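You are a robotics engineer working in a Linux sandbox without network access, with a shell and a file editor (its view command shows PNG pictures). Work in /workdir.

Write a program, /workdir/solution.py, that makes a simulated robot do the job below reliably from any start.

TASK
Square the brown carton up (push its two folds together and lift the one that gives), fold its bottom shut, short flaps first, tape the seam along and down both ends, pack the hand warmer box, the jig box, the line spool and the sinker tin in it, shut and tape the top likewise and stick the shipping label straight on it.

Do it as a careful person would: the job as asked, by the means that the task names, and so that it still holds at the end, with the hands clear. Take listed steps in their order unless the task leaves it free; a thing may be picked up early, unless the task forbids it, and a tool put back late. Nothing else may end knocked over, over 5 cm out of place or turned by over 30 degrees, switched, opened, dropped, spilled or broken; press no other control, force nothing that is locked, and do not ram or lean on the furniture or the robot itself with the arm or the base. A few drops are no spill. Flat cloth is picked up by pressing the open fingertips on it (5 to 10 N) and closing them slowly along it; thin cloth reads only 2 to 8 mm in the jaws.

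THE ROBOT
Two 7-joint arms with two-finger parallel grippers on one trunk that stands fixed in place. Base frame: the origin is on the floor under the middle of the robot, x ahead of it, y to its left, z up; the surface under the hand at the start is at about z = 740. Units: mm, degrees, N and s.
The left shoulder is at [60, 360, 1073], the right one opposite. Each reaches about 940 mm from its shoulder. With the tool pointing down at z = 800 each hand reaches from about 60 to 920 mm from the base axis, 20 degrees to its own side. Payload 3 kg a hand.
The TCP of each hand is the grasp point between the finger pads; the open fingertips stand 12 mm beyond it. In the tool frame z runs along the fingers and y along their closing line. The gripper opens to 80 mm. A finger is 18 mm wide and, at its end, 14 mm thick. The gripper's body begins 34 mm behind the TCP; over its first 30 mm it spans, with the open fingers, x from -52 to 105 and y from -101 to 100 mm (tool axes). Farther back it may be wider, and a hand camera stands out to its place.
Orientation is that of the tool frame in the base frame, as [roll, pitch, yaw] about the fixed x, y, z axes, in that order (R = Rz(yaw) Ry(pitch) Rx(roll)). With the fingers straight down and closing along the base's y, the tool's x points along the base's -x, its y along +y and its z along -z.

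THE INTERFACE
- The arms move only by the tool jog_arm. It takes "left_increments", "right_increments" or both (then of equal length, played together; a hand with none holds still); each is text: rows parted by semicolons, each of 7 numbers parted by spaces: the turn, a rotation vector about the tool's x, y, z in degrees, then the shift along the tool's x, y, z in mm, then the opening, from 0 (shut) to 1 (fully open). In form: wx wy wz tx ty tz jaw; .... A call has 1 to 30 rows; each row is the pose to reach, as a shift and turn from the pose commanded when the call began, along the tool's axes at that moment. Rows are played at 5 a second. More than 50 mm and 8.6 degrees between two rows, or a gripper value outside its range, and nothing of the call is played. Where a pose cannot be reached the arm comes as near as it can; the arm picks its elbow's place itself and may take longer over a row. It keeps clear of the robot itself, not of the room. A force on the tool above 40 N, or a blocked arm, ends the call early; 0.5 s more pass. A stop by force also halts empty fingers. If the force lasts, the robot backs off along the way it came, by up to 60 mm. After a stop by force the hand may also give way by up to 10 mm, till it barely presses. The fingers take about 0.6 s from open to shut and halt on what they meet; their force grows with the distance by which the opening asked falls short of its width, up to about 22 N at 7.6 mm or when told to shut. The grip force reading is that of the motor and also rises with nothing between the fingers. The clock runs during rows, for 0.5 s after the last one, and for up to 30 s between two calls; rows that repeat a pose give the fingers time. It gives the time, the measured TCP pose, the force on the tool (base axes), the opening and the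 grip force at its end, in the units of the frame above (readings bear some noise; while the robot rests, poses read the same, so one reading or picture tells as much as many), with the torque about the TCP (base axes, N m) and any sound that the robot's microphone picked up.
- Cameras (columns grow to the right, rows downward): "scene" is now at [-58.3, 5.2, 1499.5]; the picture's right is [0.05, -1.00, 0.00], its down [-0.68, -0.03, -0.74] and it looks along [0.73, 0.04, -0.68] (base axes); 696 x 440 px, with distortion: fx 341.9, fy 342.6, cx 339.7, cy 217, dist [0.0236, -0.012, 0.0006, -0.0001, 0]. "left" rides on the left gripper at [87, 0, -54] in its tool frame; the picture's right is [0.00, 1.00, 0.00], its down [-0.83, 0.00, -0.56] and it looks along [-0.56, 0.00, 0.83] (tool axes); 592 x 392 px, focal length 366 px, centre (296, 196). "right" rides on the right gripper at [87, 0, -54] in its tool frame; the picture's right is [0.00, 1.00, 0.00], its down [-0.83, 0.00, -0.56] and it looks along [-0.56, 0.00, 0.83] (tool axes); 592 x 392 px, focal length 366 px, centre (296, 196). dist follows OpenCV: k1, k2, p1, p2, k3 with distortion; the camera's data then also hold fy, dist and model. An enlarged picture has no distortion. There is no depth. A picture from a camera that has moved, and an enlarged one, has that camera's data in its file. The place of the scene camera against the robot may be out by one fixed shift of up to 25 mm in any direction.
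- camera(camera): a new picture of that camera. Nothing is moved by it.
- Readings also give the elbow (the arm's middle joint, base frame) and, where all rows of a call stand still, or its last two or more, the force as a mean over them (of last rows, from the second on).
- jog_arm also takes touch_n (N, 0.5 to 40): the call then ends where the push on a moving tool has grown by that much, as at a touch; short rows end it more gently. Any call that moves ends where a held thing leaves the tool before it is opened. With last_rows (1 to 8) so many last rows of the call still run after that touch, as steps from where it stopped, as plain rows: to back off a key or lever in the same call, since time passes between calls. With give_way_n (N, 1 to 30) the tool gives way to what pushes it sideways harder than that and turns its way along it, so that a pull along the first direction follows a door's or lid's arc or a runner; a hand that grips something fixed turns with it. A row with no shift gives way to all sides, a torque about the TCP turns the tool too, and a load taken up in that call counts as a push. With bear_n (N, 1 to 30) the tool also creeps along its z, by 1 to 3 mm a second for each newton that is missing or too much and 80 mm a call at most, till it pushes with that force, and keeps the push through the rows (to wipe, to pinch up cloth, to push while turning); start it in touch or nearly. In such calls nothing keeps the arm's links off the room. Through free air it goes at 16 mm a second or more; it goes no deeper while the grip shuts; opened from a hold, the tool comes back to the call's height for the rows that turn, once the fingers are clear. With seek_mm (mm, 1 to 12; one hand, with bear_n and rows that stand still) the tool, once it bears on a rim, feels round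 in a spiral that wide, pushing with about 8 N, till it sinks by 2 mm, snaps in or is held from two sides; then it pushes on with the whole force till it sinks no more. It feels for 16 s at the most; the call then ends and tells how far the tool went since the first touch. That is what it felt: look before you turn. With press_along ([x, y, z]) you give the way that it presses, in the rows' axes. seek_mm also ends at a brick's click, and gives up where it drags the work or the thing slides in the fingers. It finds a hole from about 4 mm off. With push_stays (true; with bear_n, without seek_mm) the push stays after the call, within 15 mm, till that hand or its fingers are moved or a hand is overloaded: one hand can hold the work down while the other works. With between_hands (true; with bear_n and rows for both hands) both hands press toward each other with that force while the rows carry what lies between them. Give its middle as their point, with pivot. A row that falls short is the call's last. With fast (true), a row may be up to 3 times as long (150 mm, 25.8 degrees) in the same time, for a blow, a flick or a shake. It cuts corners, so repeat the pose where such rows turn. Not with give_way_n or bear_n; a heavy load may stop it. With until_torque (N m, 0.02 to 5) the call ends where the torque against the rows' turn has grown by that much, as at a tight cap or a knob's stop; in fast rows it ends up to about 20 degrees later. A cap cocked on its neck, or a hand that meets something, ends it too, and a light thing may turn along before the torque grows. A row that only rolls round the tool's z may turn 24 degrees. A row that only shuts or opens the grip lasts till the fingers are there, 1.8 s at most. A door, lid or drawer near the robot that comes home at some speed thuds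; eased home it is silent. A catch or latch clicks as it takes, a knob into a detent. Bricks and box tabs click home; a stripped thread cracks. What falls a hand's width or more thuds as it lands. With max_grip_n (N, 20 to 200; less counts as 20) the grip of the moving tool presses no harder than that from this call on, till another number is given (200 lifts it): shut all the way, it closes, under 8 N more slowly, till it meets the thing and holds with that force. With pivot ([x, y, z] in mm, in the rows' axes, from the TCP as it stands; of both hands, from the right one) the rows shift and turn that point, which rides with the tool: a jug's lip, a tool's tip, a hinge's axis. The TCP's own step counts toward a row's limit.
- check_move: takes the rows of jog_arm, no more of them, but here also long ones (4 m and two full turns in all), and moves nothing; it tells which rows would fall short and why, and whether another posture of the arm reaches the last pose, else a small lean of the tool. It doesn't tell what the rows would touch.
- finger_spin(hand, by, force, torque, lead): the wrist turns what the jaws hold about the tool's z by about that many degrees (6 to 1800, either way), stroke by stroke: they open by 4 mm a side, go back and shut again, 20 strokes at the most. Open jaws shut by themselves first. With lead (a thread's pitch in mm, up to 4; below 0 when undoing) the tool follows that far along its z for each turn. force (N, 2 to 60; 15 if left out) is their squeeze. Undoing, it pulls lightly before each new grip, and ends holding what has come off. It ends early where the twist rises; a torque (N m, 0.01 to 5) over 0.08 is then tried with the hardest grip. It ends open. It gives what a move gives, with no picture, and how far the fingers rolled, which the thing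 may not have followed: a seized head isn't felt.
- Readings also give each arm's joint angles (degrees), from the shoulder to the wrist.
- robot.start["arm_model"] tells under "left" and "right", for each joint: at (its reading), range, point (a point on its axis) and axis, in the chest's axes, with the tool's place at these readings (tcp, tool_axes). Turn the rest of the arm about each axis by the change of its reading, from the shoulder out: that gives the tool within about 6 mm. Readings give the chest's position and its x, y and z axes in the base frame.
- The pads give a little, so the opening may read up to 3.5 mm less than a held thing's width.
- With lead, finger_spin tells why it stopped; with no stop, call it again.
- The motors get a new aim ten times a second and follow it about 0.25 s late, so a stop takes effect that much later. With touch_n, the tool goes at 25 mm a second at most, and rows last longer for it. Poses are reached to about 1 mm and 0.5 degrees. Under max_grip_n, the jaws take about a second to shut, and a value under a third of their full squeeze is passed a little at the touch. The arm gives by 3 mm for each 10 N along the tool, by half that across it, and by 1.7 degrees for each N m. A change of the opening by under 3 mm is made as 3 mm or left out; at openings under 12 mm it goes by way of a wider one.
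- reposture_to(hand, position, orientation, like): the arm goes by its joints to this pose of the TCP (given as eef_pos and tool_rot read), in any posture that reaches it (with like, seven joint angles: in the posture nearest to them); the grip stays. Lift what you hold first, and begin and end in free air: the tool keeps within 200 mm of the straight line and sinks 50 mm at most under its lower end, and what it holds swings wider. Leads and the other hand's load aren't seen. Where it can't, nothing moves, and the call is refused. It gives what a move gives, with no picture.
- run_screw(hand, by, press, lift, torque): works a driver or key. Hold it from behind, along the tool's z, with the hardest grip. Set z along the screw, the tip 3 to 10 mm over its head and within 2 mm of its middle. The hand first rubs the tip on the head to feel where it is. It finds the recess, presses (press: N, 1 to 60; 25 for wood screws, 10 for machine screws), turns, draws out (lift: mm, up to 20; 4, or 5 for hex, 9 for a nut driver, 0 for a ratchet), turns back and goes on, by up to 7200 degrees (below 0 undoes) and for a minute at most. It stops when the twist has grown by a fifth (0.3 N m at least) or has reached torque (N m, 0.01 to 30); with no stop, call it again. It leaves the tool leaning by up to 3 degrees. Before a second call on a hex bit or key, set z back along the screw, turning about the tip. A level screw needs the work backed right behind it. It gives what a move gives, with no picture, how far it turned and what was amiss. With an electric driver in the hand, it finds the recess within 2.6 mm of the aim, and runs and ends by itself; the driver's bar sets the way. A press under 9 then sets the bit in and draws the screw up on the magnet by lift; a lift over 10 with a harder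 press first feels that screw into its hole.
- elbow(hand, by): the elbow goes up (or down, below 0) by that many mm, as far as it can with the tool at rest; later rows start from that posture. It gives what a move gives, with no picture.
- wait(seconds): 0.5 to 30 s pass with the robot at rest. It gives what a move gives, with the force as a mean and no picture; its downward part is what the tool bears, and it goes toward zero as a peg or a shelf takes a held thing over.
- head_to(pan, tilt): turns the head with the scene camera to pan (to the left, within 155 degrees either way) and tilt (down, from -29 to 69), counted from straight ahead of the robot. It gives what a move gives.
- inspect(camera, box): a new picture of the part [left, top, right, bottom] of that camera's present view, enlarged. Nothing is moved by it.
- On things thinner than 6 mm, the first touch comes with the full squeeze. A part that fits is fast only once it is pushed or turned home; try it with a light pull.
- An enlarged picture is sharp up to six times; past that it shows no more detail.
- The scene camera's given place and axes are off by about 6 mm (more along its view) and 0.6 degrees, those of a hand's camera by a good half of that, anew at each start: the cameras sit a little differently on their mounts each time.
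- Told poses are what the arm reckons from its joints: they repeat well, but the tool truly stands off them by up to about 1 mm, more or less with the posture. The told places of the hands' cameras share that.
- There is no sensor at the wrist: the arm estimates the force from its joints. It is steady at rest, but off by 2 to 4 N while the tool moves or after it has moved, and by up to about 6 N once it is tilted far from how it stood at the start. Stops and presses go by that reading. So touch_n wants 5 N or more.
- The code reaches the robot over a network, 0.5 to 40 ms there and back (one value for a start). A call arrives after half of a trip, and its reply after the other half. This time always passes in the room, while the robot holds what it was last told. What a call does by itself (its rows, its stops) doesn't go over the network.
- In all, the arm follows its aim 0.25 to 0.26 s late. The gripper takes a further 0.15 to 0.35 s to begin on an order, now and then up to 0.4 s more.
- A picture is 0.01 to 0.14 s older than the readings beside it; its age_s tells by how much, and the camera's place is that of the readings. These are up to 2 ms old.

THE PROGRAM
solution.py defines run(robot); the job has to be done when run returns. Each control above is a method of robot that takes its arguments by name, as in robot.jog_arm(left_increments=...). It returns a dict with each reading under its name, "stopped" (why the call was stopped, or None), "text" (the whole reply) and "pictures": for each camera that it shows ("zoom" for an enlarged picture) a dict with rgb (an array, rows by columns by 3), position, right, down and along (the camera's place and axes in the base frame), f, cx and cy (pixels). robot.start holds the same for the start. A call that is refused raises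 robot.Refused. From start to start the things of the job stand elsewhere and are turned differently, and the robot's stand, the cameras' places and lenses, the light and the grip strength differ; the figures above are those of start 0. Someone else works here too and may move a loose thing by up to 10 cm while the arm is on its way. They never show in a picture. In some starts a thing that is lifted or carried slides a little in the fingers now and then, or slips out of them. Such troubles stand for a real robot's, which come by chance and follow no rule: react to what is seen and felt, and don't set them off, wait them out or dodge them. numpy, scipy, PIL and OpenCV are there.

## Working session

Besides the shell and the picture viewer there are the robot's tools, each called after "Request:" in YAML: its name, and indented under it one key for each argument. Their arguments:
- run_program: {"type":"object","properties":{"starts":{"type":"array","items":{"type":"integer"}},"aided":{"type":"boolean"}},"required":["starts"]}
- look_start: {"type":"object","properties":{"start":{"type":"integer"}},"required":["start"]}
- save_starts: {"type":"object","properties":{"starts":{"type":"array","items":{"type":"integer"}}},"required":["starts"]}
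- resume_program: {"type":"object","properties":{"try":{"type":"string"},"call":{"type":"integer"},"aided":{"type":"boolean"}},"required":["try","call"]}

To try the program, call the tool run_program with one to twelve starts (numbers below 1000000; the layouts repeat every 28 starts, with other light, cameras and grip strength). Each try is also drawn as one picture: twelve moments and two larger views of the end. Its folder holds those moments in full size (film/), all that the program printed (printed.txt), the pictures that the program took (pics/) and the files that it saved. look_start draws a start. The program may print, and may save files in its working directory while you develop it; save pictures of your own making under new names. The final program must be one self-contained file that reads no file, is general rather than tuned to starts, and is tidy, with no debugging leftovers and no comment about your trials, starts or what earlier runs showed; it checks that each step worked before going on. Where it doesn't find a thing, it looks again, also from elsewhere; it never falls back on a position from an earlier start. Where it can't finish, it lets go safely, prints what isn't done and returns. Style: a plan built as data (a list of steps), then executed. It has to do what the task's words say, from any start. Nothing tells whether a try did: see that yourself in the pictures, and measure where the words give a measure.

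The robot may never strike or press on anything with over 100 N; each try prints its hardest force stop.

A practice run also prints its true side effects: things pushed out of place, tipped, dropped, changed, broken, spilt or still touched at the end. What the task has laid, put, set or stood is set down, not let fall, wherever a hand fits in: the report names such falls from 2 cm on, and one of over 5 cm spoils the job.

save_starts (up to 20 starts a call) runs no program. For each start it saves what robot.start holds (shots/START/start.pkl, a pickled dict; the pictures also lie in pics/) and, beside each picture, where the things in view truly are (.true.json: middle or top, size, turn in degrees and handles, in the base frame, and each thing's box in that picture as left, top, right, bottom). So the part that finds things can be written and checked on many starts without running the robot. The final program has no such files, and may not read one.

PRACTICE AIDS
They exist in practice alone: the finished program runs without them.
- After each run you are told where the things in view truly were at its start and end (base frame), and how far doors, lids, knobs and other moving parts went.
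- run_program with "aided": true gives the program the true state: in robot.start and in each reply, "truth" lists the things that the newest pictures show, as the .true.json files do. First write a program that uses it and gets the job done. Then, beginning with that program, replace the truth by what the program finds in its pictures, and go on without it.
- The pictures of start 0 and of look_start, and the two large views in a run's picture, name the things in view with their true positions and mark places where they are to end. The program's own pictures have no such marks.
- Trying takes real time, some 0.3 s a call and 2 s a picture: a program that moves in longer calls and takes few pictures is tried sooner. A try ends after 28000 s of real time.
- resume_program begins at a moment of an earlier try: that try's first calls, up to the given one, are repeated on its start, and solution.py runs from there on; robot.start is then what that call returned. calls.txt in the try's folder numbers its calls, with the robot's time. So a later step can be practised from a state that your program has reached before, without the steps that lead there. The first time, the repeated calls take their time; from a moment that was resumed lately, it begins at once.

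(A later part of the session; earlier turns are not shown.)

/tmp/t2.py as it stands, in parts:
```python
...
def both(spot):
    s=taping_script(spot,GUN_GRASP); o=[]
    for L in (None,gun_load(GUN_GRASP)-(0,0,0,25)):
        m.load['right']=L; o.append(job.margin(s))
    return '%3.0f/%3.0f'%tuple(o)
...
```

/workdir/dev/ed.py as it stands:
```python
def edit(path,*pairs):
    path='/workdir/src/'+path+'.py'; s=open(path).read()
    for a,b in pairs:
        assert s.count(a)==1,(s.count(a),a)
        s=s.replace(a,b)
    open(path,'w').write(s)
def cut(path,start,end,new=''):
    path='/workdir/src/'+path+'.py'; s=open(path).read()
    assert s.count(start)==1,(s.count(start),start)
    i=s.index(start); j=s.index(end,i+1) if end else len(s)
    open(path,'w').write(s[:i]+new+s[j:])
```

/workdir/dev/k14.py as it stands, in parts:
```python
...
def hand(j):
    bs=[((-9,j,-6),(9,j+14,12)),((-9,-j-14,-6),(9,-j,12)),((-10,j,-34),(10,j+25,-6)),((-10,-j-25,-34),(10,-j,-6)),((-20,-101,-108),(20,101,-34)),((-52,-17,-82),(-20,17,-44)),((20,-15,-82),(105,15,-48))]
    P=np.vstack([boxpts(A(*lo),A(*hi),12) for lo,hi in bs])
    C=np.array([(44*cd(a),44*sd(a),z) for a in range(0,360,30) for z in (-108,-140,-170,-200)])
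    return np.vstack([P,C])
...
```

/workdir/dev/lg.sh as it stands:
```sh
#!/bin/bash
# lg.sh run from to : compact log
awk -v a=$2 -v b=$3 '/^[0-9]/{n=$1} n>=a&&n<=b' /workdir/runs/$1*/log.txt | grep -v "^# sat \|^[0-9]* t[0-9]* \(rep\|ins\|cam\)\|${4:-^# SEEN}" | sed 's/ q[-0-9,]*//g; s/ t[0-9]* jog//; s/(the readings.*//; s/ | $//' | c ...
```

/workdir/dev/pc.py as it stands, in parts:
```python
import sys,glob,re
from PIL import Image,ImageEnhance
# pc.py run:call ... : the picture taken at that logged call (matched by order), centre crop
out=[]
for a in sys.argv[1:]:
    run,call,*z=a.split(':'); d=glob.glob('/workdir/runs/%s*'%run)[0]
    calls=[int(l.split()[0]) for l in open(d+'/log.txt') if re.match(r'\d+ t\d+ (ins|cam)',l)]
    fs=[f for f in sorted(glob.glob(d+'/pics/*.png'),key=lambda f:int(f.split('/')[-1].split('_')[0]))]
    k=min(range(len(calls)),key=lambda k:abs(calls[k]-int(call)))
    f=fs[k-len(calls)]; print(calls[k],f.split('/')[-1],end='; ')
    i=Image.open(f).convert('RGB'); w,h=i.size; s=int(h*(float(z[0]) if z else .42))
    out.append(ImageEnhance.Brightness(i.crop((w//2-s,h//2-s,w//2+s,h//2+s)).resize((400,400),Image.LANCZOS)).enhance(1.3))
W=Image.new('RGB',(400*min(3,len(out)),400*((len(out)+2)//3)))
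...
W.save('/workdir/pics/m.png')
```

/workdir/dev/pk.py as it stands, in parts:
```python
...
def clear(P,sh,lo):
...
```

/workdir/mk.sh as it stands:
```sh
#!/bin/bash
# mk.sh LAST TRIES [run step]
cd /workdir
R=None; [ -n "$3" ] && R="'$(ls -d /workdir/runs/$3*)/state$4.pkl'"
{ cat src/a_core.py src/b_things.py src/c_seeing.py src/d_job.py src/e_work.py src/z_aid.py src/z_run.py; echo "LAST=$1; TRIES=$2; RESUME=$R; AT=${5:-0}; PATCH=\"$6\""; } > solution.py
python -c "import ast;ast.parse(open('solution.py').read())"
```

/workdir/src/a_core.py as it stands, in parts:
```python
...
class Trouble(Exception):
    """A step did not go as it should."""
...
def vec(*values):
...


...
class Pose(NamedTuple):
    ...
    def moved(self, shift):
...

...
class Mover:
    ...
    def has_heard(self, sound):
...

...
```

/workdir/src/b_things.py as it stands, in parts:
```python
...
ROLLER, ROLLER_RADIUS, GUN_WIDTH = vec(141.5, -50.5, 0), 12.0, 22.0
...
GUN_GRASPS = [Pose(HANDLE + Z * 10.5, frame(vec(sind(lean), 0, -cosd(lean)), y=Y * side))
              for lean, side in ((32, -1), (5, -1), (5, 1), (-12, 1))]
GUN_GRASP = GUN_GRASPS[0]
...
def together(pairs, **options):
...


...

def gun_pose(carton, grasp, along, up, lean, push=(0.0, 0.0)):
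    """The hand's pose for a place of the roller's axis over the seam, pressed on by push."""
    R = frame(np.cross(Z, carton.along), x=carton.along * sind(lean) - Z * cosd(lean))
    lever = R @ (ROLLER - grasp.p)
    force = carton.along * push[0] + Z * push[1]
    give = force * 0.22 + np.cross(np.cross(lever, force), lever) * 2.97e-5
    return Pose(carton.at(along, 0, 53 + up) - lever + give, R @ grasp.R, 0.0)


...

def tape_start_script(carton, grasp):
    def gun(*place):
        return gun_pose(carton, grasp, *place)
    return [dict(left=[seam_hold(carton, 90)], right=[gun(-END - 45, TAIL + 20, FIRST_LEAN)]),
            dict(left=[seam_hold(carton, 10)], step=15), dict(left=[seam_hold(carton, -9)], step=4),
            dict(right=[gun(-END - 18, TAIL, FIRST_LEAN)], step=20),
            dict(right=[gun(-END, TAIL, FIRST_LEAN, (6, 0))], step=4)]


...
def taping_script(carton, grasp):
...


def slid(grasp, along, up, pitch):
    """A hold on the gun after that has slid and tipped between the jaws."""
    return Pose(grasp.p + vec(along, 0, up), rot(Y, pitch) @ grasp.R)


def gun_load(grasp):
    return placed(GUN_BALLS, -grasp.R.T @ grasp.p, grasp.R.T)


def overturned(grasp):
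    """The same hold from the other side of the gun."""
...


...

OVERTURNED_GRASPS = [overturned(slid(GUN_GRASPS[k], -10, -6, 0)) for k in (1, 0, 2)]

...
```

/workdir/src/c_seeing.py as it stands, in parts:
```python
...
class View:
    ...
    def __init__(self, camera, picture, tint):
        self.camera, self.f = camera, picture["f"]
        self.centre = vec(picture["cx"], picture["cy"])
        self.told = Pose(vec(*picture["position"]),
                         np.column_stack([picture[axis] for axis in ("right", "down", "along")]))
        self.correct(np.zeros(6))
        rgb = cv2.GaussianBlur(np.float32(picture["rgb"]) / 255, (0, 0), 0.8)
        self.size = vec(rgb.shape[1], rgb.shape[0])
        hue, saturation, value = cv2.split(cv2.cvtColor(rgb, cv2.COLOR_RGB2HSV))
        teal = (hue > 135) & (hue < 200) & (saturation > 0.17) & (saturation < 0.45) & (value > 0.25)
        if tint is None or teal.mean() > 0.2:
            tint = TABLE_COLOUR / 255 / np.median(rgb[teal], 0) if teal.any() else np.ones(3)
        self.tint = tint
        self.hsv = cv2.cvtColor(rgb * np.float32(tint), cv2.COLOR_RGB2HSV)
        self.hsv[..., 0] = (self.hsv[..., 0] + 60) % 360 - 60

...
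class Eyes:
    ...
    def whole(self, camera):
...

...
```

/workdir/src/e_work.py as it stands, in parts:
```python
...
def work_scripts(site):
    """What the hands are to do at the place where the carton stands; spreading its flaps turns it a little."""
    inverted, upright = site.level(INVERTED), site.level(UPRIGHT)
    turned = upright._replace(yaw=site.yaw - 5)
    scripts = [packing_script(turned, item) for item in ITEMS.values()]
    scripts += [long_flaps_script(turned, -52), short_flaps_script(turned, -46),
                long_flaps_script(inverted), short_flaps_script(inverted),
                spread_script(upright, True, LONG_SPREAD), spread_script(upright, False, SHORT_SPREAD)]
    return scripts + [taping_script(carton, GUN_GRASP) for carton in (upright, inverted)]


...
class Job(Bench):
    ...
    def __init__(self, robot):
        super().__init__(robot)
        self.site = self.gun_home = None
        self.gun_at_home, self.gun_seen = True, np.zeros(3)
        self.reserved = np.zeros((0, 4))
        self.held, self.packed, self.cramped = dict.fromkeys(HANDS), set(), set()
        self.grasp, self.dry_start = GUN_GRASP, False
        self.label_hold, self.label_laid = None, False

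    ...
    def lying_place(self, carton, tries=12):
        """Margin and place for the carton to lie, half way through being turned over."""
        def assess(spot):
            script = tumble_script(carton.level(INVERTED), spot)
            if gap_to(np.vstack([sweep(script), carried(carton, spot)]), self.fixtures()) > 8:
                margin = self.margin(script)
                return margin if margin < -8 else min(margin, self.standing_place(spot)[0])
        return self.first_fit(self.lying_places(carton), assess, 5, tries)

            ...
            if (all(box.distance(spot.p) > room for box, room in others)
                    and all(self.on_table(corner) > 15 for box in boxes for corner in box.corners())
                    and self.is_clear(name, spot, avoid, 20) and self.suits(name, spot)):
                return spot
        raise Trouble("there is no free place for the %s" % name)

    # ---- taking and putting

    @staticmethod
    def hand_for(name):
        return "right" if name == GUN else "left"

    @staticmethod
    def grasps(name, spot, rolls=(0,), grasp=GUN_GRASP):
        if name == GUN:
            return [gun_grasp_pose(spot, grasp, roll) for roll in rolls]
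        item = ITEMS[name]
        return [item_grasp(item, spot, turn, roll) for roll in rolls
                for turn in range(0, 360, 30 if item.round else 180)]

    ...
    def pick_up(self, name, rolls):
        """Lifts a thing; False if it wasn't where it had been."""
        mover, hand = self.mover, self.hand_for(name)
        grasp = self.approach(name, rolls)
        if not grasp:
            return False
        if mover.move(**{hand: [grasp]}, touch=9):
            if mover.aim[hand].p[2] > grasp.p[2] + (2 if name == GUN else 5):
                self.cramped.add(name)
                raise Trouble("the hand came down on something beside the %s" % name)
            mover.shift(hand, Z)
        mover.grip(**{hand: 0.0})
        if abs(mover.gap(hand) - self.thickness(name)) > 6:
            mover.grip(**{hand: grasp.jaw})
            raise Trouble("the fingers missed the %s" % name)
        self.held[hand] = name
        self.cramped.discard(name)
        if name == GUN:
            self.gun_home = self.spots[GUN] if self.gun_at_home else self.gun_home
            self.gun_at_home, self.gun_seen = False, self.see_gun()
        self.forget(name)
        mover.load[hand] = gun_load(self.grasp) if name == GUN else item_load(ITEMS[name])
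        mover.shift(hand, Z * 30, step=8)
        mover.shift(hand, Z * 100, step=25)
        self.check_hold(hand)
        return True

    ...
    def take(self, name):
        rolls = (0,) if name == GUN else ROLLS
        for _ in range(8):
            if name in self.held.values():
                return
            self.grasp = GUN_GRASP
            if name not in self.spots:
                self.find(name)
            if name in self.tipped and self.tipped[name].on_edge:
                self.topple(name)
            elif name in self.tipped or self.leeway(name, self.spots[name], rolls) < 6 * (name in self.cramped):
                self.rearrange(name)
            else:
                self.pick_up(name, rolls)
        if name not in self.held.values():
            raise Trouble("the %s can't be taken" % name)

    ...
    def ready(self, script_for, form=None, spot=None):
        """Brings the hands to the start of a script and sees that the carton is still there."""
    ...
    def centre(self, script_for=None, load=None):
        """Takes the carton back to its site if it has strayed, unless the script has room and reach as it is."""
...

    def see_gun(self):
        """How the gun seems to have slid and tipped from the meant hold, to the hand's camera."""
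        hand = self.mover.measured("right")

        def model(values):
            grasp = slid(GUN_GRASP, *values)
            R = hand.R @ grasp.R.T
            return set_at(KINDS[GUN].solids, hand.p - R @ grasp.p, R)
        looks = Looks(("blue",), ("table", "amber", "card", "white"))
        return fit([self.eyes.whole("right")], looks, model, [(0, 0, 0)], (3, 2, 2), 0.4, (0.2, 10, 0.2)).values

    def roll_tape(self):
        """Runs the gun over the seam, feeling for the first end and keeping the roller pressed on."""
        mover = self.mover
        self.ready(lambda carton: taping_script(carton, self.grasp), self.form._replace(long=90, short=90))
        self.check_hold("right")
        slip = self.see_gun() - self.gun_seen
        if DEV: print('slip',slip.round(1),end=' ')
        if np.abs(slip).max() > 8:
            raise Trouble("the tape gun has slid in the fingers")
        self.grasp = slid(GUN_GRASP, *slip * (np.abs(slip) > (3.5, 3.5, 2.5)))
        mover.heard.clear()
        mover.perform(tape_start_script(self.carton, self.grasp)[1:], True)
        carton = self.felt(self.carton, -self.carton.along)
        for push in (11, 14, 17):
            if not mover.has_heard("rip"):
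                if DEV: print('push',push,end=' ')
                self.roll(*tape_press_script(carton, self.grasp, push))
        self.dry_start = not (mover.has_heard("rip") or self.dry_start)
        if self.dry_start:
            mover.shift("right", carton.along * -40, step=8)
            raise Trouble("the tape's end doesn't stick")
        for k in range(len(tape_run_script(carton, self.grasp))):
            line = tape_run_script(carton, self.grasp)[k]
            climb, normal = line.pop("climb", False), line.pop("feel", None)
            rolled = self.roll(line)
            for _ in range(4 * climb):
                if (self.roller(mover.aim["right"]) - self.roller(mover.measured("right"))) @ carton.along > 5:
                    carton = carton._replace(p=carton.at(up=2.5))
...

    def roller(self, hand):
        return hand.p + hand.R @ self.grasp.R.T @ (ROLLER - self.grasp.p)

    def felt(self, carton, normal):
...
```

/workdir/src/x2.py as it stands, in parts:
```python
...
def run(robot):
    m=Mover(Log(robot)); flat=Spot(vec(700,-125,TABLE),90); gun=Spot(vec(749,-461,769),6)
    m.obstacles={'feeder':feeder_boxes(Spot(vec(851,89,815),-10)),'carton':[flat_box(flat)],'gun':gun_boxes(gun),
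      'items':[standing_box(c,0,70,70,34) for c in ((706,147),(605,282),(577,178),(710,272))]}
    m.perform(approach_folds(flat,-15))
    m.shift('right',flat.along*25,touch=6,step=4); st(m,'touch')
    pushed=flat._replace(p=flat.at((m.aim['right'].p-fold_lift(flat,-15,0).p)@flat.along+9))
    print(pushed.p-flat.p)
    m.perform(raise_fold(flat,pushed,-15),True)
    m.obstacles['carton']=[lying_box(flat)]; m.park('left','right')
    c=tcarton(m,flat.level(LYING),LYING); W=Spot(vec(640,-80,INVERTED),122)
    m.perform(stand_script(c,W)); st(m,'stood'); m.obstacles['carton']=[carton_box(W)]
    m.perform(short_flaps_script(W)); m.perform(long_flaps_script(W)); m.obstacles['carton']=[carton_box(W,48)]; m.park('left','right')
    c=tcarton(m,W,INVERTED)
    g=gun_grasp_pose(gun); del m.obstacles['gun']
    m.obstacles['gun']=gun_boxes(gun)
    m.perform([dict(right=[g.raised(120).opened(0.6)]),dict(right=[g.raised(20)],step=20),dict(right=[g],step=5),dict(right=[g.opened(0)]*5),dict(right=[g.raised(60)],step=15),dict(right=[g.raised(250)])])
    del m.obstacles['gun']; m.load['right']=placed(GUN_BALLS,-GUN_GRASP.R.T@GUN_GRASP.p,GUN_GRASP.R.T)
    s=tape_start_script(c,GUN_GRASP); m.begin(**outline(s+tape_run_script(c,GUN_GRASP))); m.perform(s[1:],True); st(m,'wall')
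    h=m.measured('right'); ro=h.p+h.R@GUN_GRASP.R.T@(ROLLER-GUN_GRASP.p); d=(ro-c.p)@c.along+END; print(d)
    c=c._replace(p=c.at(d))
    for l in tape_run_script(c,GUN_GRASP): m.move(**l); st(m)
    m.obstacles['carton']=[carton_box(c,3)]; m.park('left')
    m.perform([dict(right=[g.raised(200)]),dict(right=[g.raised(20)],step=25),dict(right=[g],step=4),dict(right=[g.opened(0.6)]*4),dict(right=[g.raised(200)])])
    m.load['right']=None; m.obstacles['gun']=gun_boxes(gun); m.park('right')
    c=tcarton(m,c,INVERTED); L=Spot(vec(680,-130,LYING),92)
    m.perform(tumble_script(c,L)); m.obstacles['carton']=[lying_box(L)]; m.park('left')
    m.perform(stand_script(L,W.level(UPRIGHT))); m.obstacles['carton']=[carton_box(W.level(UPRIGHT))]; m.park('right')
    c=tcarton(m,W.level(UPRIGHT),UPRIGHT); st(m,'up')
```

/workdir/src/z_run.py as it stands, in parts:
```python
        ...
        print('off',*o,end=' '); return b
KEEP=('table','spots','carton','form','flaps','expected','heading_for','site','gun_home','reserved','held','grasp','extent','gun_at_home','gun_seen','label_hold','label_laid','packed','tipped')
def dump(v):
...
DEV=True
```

```bash
cd /workdir; python - <<'E'
exec(open('dev/ed.py').read())
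import re
p='src/b_things.py'; s=open(p).read()
i=s.index('def gun_pose('); j=s.index('def slid(')
t=s[i:j]
t=t.replace('(carton, grasp, ','(carton, ').replace('(carton, grasp)','(carton)').replace('grasp.p','GUN_GRASP.p').replace('grasp.R','GUN_GRASP.R')
s=s[:i]+t+s[j:]; open(p,'w').write(s)
cut('b_things','def slid(','def gun_load(')
edit('b_things',('[overturned(slid(GUN_GRASPS[k], -10, -6, 0)) for k in (1, 0, 2)]','[overturned(GUN_GRASPS[k].moved(vec(-10, 0, -6))) for k in (1, 0, 2)]'))
p='src/e_work.py'; s=open(p).read()
s=re.sub(r'(tap\w+_script|cut_script)\((self\.carton|carton), (self\.grasp|GUN_GRASP)',r'\1(\2',s)
open(p,'w').write(s)
cut('e_work','    def see_gun(self):','    def roll_tape(')
cut('e_work','        slip = self.see_gun()','        mover.heard.clear()','''        if drift(self.gun_seen, self.eyes.whole("right")) > 9:
            raise Trouble("the tape gun has slid in the fingers")
''')
edit('e_work',
('self.gun_at_home, self.gun_seen = False, self.see_gun()','self.gun_at_home, self.gun_seen = False, self.eyes.whole(hand)'),
('self.gun_at_home, self.gun_seen = True, np.zeros(3)','self.gun_at_home, self.gun_seen = True, None'),
('self.ready(lambda carton: taping_script(carton), ','self.ready(taping_script, '),
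('self.centre(lambda carton: taping_script(carton), ','self.centre(taping_script, '),
('return scripts + [taping_script(carton) for carton in (upright, inverted)]','return scripts + [taping_script(upright), taping_script(inverted)]'),
('''        self.dry_start = not (mover.has_heard("rip") or self.dry_start)
        if self.dry_start:
''','''        if not mover.has_heard("rip"):
'''),
('''        self.grasp, self.dry_start = GUN_GRASP, False
''','''        self.grasp = GUN_GRASP
'''),
('''    def roller(self, hand):
        return hand.p + hand.R @ self.grasp.R.T @ (ROLLER - self.grasp.p)
''','''    @staticmethod
    def roller(hand):
        return hand.p + hand.R @ GUN_GRASP.R.T @ (ROLLER - GUN_GRASP.p)
'''))
edit('c_seeing',('''        self.size = vec(rgb.shape[1], rgb.shape[0])
''','''        self.rgb, self.size = rgb, vec(rgb.shape[1], rgb.shape[0])
'''))
edit('z_run',("'gun_seen',",""))
E
grep -n "GUN_GRASP\|grasp" src/b_things.py | cut -c1-140; sed -n 82,135p src/c_seeing.py; grep -n "class Pose" -A22 src/a_core.py
```

```text
54:GUN_GRASPS = [Pose(HANDLE + Z * 10.5, frame(vec(sind(lean), 0, -cosd(lean)), y=Y * side))
56:GUN_GRASP = GUN_GRASPS[0]
299:    lever = R @ (ROLLER - GUN_GRASP.p)
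302:    return Pose(carton.at(along, 0, 53 + up) - lever + give, R @ GUN_GRASP.R, 0.0)
377:def gun_load(grasp):
378:    return placed(GUN_BALLS, -grasp.R.T @ grasp.p, grasp.R.T)
381:def overturned(grasp):
383:    return Pose(HANDLE + rot(X, 180) @ (grasp.p - HANDLE), rot(X, 180) @ grasp.R)
386:def is_overturned(grasp):
387:    return grasp.R[2, 2] > 0
390:OVERTURNED_GRASPS = [overturned(GUN_GRASPS[k].moved(vec(-10, 0, -6))) for k in (1, 0, 2)]
393:def gun_grasp_pose(gun, grasp, roll):
394:    R = rot(Z, gun.yaw) @ rot(X, 180 * is_overturned(grasp))
395:    return Pose(gun.p + R @ grasp.p, R @ rot(X, roll) @ grasp.R, 0.6)
400:    R, grasp = frame(handle.along, x=-Z), OVERTURNED_GRASPS[0]
401:    right = Pose(handle.p + R @ (grasp.p - HANDLE), R @ grasp.R, 0.6)
452:def item_grasp(item, spot, turn, roll):


class Looks(NamedTuple):
    """The colours of a thing, and those that can only be beside it."""
    own: tuple
    beside: tuple = ("table",)


class Canvas:
    """The part of a view round some points, on which outlines are drawn and scored."""

    def __init__(self, view, looks, points, border, grain):
        self.view = view
        pixel = max(view.depth(points.mean(0)), 30) / view.f
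        pixels = view.project(points)
        self.low = np.clip(pixels.min(0) - border / pixel, 0, view.size - 2).astype(int)
        high = np.clip(pixels.max(0) + border / pixel, self.low + 2, view.size).astype(int)
        size = np.maximum(np.round((high - self.low) * min(1, pixel / grain)), 2).astype(int)
        self.scale = size / (high - self.low)
        self.area = pixel ** 2 / self.scale.prod()
        self.own, self.beside = (
            cv2.resize(np.float32(view.mask(*colours)[self.low[1]:high[1], self.low[0]:high[0]]),
                       tuple(size.tolist()), interpolation=cv2.INTER_AREA) for colours in looks)
        self.weights = cv2.GaussianBlur(self.own - self.beside, (0, 0), 1.0).ravel() * self.area / 255

    def draw(self, solids):
        pixels = (self.view.project(np.concatenate(solids)) - self.low) * self.scale - 0.5
        pixels = np.int32(np.clip(pixels, -2000, 2000) * 16)
        cover, first = np.zeros(self.own.shape, np.uint8), 0
        for solid in solids:
            cv2.fillConvexPoly(cover, cv2.convexHull(pixels[first:first + len(solid)]), 255, cv2.LINE_AA, 4)
            first += len(solid)
        return cover

    def tally(self, solids):
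        """Areas: in all, of the own colours and of the wrong ones within the outline."""
        inside = cv2.erode(self.draw(solids), np.ones((3, 3), np.uint8)) > 200
        return vec(inside.sum(), self.own[inside].sum(), self.beside[inside].sum()) * self.area


class Fit(NamedTuple):
    """Values of a model; the shares of its outline that show its own colours and wrong ones."""
    values: np.ndarray
    score: float
    seen: float
    wrong: float


def fit(views, looks, model, starts, steps, grain, stiffness=0.0):
    """The values for which the outline of model(values), a list of convex solids, fits the views best.

    The search goes from coarse to fine; stiffness draws each value toward that of the first start."""
    steps, prior = vec(*steps), vec(*starts[0])
    starts = [vec(*start) for start in starts]
81:class Pose(NamedTuple):
82-    """A tool pose; a jaw of None keeps the opening."""
83-    p: np.ndarray
84-    R: np.ndarray
85-    jaw: float = None
86-
87-    def moved(self, shift):
88-        return self._replace(p=self.p + shift)
89-
90-    def raised(self, height):
91-        return self.moved(Z * height)
92-
93-    def backed(self, distance):
94-        return self.moved(-self.R[:, 2] * distance)
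95-
96-    def opened(self, jaw):
97-        return self._replace(jaw=jaw)
98-
99-
100-class Box(NamedTuple):
101-    centre: np.ndarray
102-    R: np.ndarray
103-    half: np.ndarray
```

```bash
cd /workdir; python - <<'E'
exec(open('dev/ed.py').read())
edit('c_seeing',('''class Looks(NamedTuple):''','''def drift(first, second):
    """By how many pixels the gun's blue hub and amber roll have shifted in the view of the hand that holds it."""
    before, after = (np.tanh(6 * (view.rgb[..., 0] - view.rgb[..., 2]) / (view.rgb.sum(-1) + 0.12))
                     for view in (first, second))
    likeness = cv2.matchTemplate(after[:265, 75:385], before[45:220, 120:340], cv2.TM_CCOEFF_NORMED)
    _, best, _, place = cv2.minMaxLoc(likeness)
    return math.dist(place, (45, 45)) if best > 0.9 else math.inf


class Looks(NamedTuple):'''))
edit('e_work',('''        if drift(self.gun_seen, self.eyes.whole("right")) > 9:
''','''        if DEV: print('drift %.0f'%drift(self.gun_seen, self.eyes.whole("right")),end=' ')
        if drift(self.gun_seen, self.eyes.whole("right")) > 9:
'''))
E
./mk.sh 99 8; grep -n "def whole" -B3 -A22 src/c_seeing.py; grep -n "TROUBLE" -B6 runs/077_start2/log.txt | grep -A7 -B7 "passed its limit" | sed 's/ q[-0-9,]*//g' | cut -c1-200 | tail -9; sed -n 205,277p src/b_things.py
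```

```text
348-            view.hide(centres[0], radii)
349-        return view
350-
351:    def whole(self, camera):
352-        self.frames[camera] = self.view(camera, self.robot.camera(camera=camera)["pictures"][camera])
353-        return self.frames[camera]
354-
355-    def turn_head(self, pan, tilt):
356-        self.mover.note(self.robot.head_to(pan=pan, tilt=tilt))
357-        self.whole("scene")
358-
359-    def frame_now(self, camera):
360-        """The camera's whole view as it stands now, without a new picture."""
361-        view = copy.copy(self.frames[camera])
362-        if camera in HANDS:
363-            hand = self.mover.measured(camera)
364-            view.p, view.R = hand.p + hand.R @ CAMERA.p, hand.R @ CAMERA.R
365-        return view
366-
367-    def zoom(self, camera, point, radius):
368-        """An enlarged view of a ball round a point."""
369-        view = self.frame_now(camera)
370-        half = np.clip(radius * view.f / max(view.depth(point), 30), 40, None) * vec(1.3, 1)
371-        half = np.minimum(half, view.size / 2)
372-        middle = np.clip(view.project(point), half, view.size - half)
373-        box = [int(value) for value in (*(middle - half), *(middle + half))]
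62:# TROUBLE stopped in row 4 (left hand): the held thing left the tool; the commanded pose is now the measured one
--
439-342 t575 rep l d2 | L 626,189,1133 F1,3,1 g0 R 467,-463,1198 F-3,0,-1 g0 | 
440-343 t576 rep l d2 | L 670,-24,972 F0,4,2 g0 R 467,-463,1198 F-2,1,-2 g0 | 
441-344 t579 rep r d0 | L 671,-24,972 F2,2,0 g0 R 578,-295,1085 F-1,1,-2 g0 | 
442-345 t580 rep r d0 | L 671,-23,972 F1,2,1 g0 R 591,-94,971 F-2,1,-2 g0 | 
443-346 t0 ins {'camera': 'scene', 'box': [202, 120, 458, 317]} |  | 2.25 times; it has an f, cx and cy of its own
444-347 t582 jog l4 r4 | L 672,-23,914 F0,2,4 g9 R 591,-94,912 F0,3,-1 g0 | stopped in row 4 (left hand): the force on the tool passed its limit at 40 N (the readings are from after the stop); the com
445:# TROUBLE stopped in row 4 (left hand): the force on the tool passed its limit at 40 N 
            together([both(1, 98)], step=4), together([both(1, 115)], step=5),
            together([both(1, 145, 30), both(1, 150, 130)])]


def on_flap(crease, inward, angle, radius, R, gap):
    """Open jaws with the inner finger on the outside of a flap; angles count inward."""
    edge = inward * sind(angle) + Z * cosd(angle)
    normal = Z * sind(angle) - inward * cosd(angle)
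    inner = R[:, 1] * np.sign(R[:, 1] @ inward)
    reach = np.interp(angle, [-40, -10], [16, 0])
    lowest = min((R @ vec(x, 0, 12 - reach) + inner * y) @ normal for x in (-9, 9) for y in (40, 54))
    tip = R[:, 2] * (12 - reach) + inner * (40 + 14 * np.clip(0.5 - 2.5 * (inner @ normal), 0, 1))
    radius = np.interp(angle, [-25, 0], [FLAP, radius])
    sideways = np.cross(edge, normal)
    return Pose(crease + edge * (radius - tip @ edge) + normal * (3.5 + gap - lowest)
                - sideways * (tip @ sideways), R, 1.0)


def short_flaps_script(carton, first=0.0):
    """Folds the short flaps well past flat and holds them, so that they spring back to flat."""
    def both(angle, gap=0.0, up=0.0):
        lean = np.interp(angle, [-40, 0, 60, 100, 145], [12, 20, 25, 22, 6])
        return [on_flap(carton.at(100 * side, 0, SHORT_CREASE + up), -carton.along * side, angle,
                        np.interp(angle, [0, 90], [44, 42]),
                        frame(-carton.along * side * sind(lean) - Z * cosd(lean), y=carton.along), gap)
                for side in (1, -1)]
    return [together([both(first, 20, 70)]),
            together([both(first, 15)] + [both(a) for a in np.arange(first - 6, 151, 6)]),
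            dict(wait=20),
            together([both(a) for a in np.linspace(150, 75, 8)] + [both(75, 20, 80)])]


def leaning_apart(carton, side, lean, tilt=10.0):
    """Tool axes over a long flap; the two hands lean away from each other along the seam."""
    down = -carton.across * side * sind(tilt) - Z * cosd(tilt)
    return frame(down * cosd(lean) - carton.along * side * sind(lean), x=carton.along * side)


def long_flaps_script(carton, first=0.0):
    """Folds the long flaps, the far one with the left hand."""
    def both(angle, gap=0.0, up=0.0):
        return [on_flap(carton.at(2 * side, 75 * side, LONG_CREASE + up), -carton.across * side, angle,
                        np.interp(angle, [0, 90], [56, 50]),
                        leaning_apart(carton, side, 30, np.interp(angle, [-52, -10], [-2, 10])), gap)
                for side in (1, -1)]
    return [together([both(first, 20, 70)]),
            together([both(first, 15)] + [both(a) for a in np.linspace(first - 6, 94, 26)]),
            dict(wait=25),
            together([both(a) for a in np.linspace(94, 45, 6)] + [both(45, 20, 70)])]


def spread_script(carton, long, most):
    """Bends a pair of flaps outward from inside, so that a hand can reach down between them."""
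    def both(angle, gap=0.0, up=0.0):
        poses = []
        for side in (1, -1):
            if long:
                out, R = carton.across * side, leaning_apart(carton, side, 37)
                apart = np.interp(angle, [0, 15, 30], [4, 1, -2])
                crease = carton.at(apart * side, 75 * side, LONG_CREASE + up)
            else:
                out, crease = carton.along * side, carton.at(100 * side, 0, SHORT_CREASE + up)
                R = frame(-Z * cosd(12) - out * sind(12), x=out)
            edge, normal = out * sind(angle) + Z * cosd(angle), Z * sind(angle) - out * cosd(angle)
            corner = min((R @ vec(x, y, 0) for x in (-9, 9) for y in (-14, 14)), key=lambda point: point @ normal)
            tip = crease + edge * (52 - corner @ edge) + normal * (gap - corner @ normal)
            poses.append(Pose(tip - R[:, 2] * 12, R, 0.0))
        return poses
    return [together([both(0, 10, 70)]), together([both(0, 10)], step=20),
            together([both(a) for a in np.linspace(-5, most, 16)]), dict(wait=12),
            together([both(a) for a in np.linspace(most, 20, 6)] + [both(20, 0, 90)])]
```

```bash
cd /workdir; for r in 077_start2 074_start9 077_start13 077_start3; do awk '/STEP 9/{f=1} /STEP 11/{f=0} f' runs/$r/log.txt | grep "#   C\|TROUBLE" | cut -c1-110; echo; done; dev/lg.sh 077_start2 324 350 | cut -c1-130; python dev/pc.py 077_start2:346:0.45 077_start2:338:0.45 074_start9:299:0.45
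```

```text
#   C 631 -59 120 89 1 -46 -0 -44 err [ 1.8 -0.6] -0.5 in=629,-58,748/-60
# TROUBLE stopped in row 4 (left hand): the force on the tool passed its limit at 40 N 
#   C 655 -43 118 89 1 -46 -2 -45 err [ 2.1 -2.2] 0.8 in=653,-42,748/-63
#   C 657 -42 112 89 -47 -46 -51 -44 err [ 0.5 -2.1] 0.5 in=657,-40,748/-69

#   C 591 -59 118 89 -1 -46 3 -43 err [-0.4  0.3] 0.3 in=591,-59,748/-62
# TROUBLE stopped in row 4 (left hand): the force on the tool passed its limit at 40 N 
#   C 613 -40 111 89 -1 -44 1 -44 err [0.3 0.2] 0.5 in=613,-41,748/-69
#   C 616 -39 106 89 -47 -44 -53 -44 err [0.8 0.6] 0.2 in=616,-39,748/-74

#   C 630 -60 119 89 -0 -47 1 -46 err [ 0.3 -1.4] -0.6 in=629,-58,748/-60
#   C 632 -58 114 89 -46 -45 -53 -46 err [-0.4 -1.1] -0.4 in=632,-57,748/-66

#   C 632 -57 120 89 1 -45 0 -45 err [1.1 2.1] -0.4 in=630,-59,748/-60
#   C 634 -55 114 89 -45 -44 -52 -46 err [1.  2.2] -0.3 in=633,-57,748/-66

324 l4 r4 | L 466,383,1198 F2,2,2 g0 R 466,-463,1198 F0,2,-1 g0
332 l4 r4 | L 589,14,906 F-0,2,1 g0 R 672,-131,905 F-3,-0,-1 g0
333 l16 r16 | L 558,67,864 F0,1,6 g0 R 703,-185,864 F-2,3,3 g0
334 t563 wai {'seconds': 12} | L 558,67,863 F1,1,6 g0 R 703,-185,863 F-2,3,2 g0
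335 l8 r8 | L 576,37,990 F1,2,2 g0 R 687,-156,991 F-1,1,-2 g0
# fit 154256 0.94 0.004
#   C 631 -59 120 89 1 -46 -0 -44 err [ 1.8 -0.6] -0.5 in=629,-58,748/-60
# STEP 10 bend the long top flaps apart
347 l4 r4 | L 672,-23,914 F0,2,4 g9 R 591,-94,912 F0,3,-1 g0 | stopped in row 4 (left hand): the force on the tool passed its limi
# TROUBLE stopped in row 4 (left hand): the force on the tool passed its limit at 40 N 
348 r4 | L 671,-24,914 F-0,1,5 g0 R 592,-94,915 F1,6,2 g39
349 r9 | L 671,-24,914 F0,3,3 g0 R 597,-112,1067 F-1,2,-2 g40
350 l4 | L 671,-24,914 F0,3,3 g40 R 598,-112,1067 F-1,2,-2 g40
346 390_zoom.png; 339 383_zoom.png; 299 340_zoom.png; 
```

View /workdir/pics/m.png

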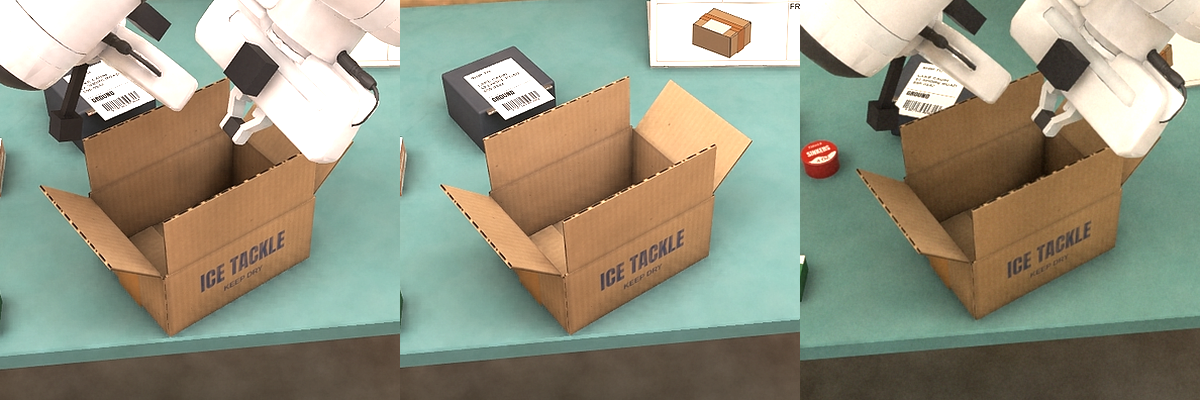

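```bash
cd /workdir; python - <<'E'
exec(open('dev/ed.py').read())
edit('b_things',('[together([both(0, 10, 70)]), together([both(0, 10)], step=20),','[together([both(0, 19, 70)]), together([both(0, 19)], step=20, touch=15),'))
E
./mk.sh 99 8
```

```text
(no output)
```

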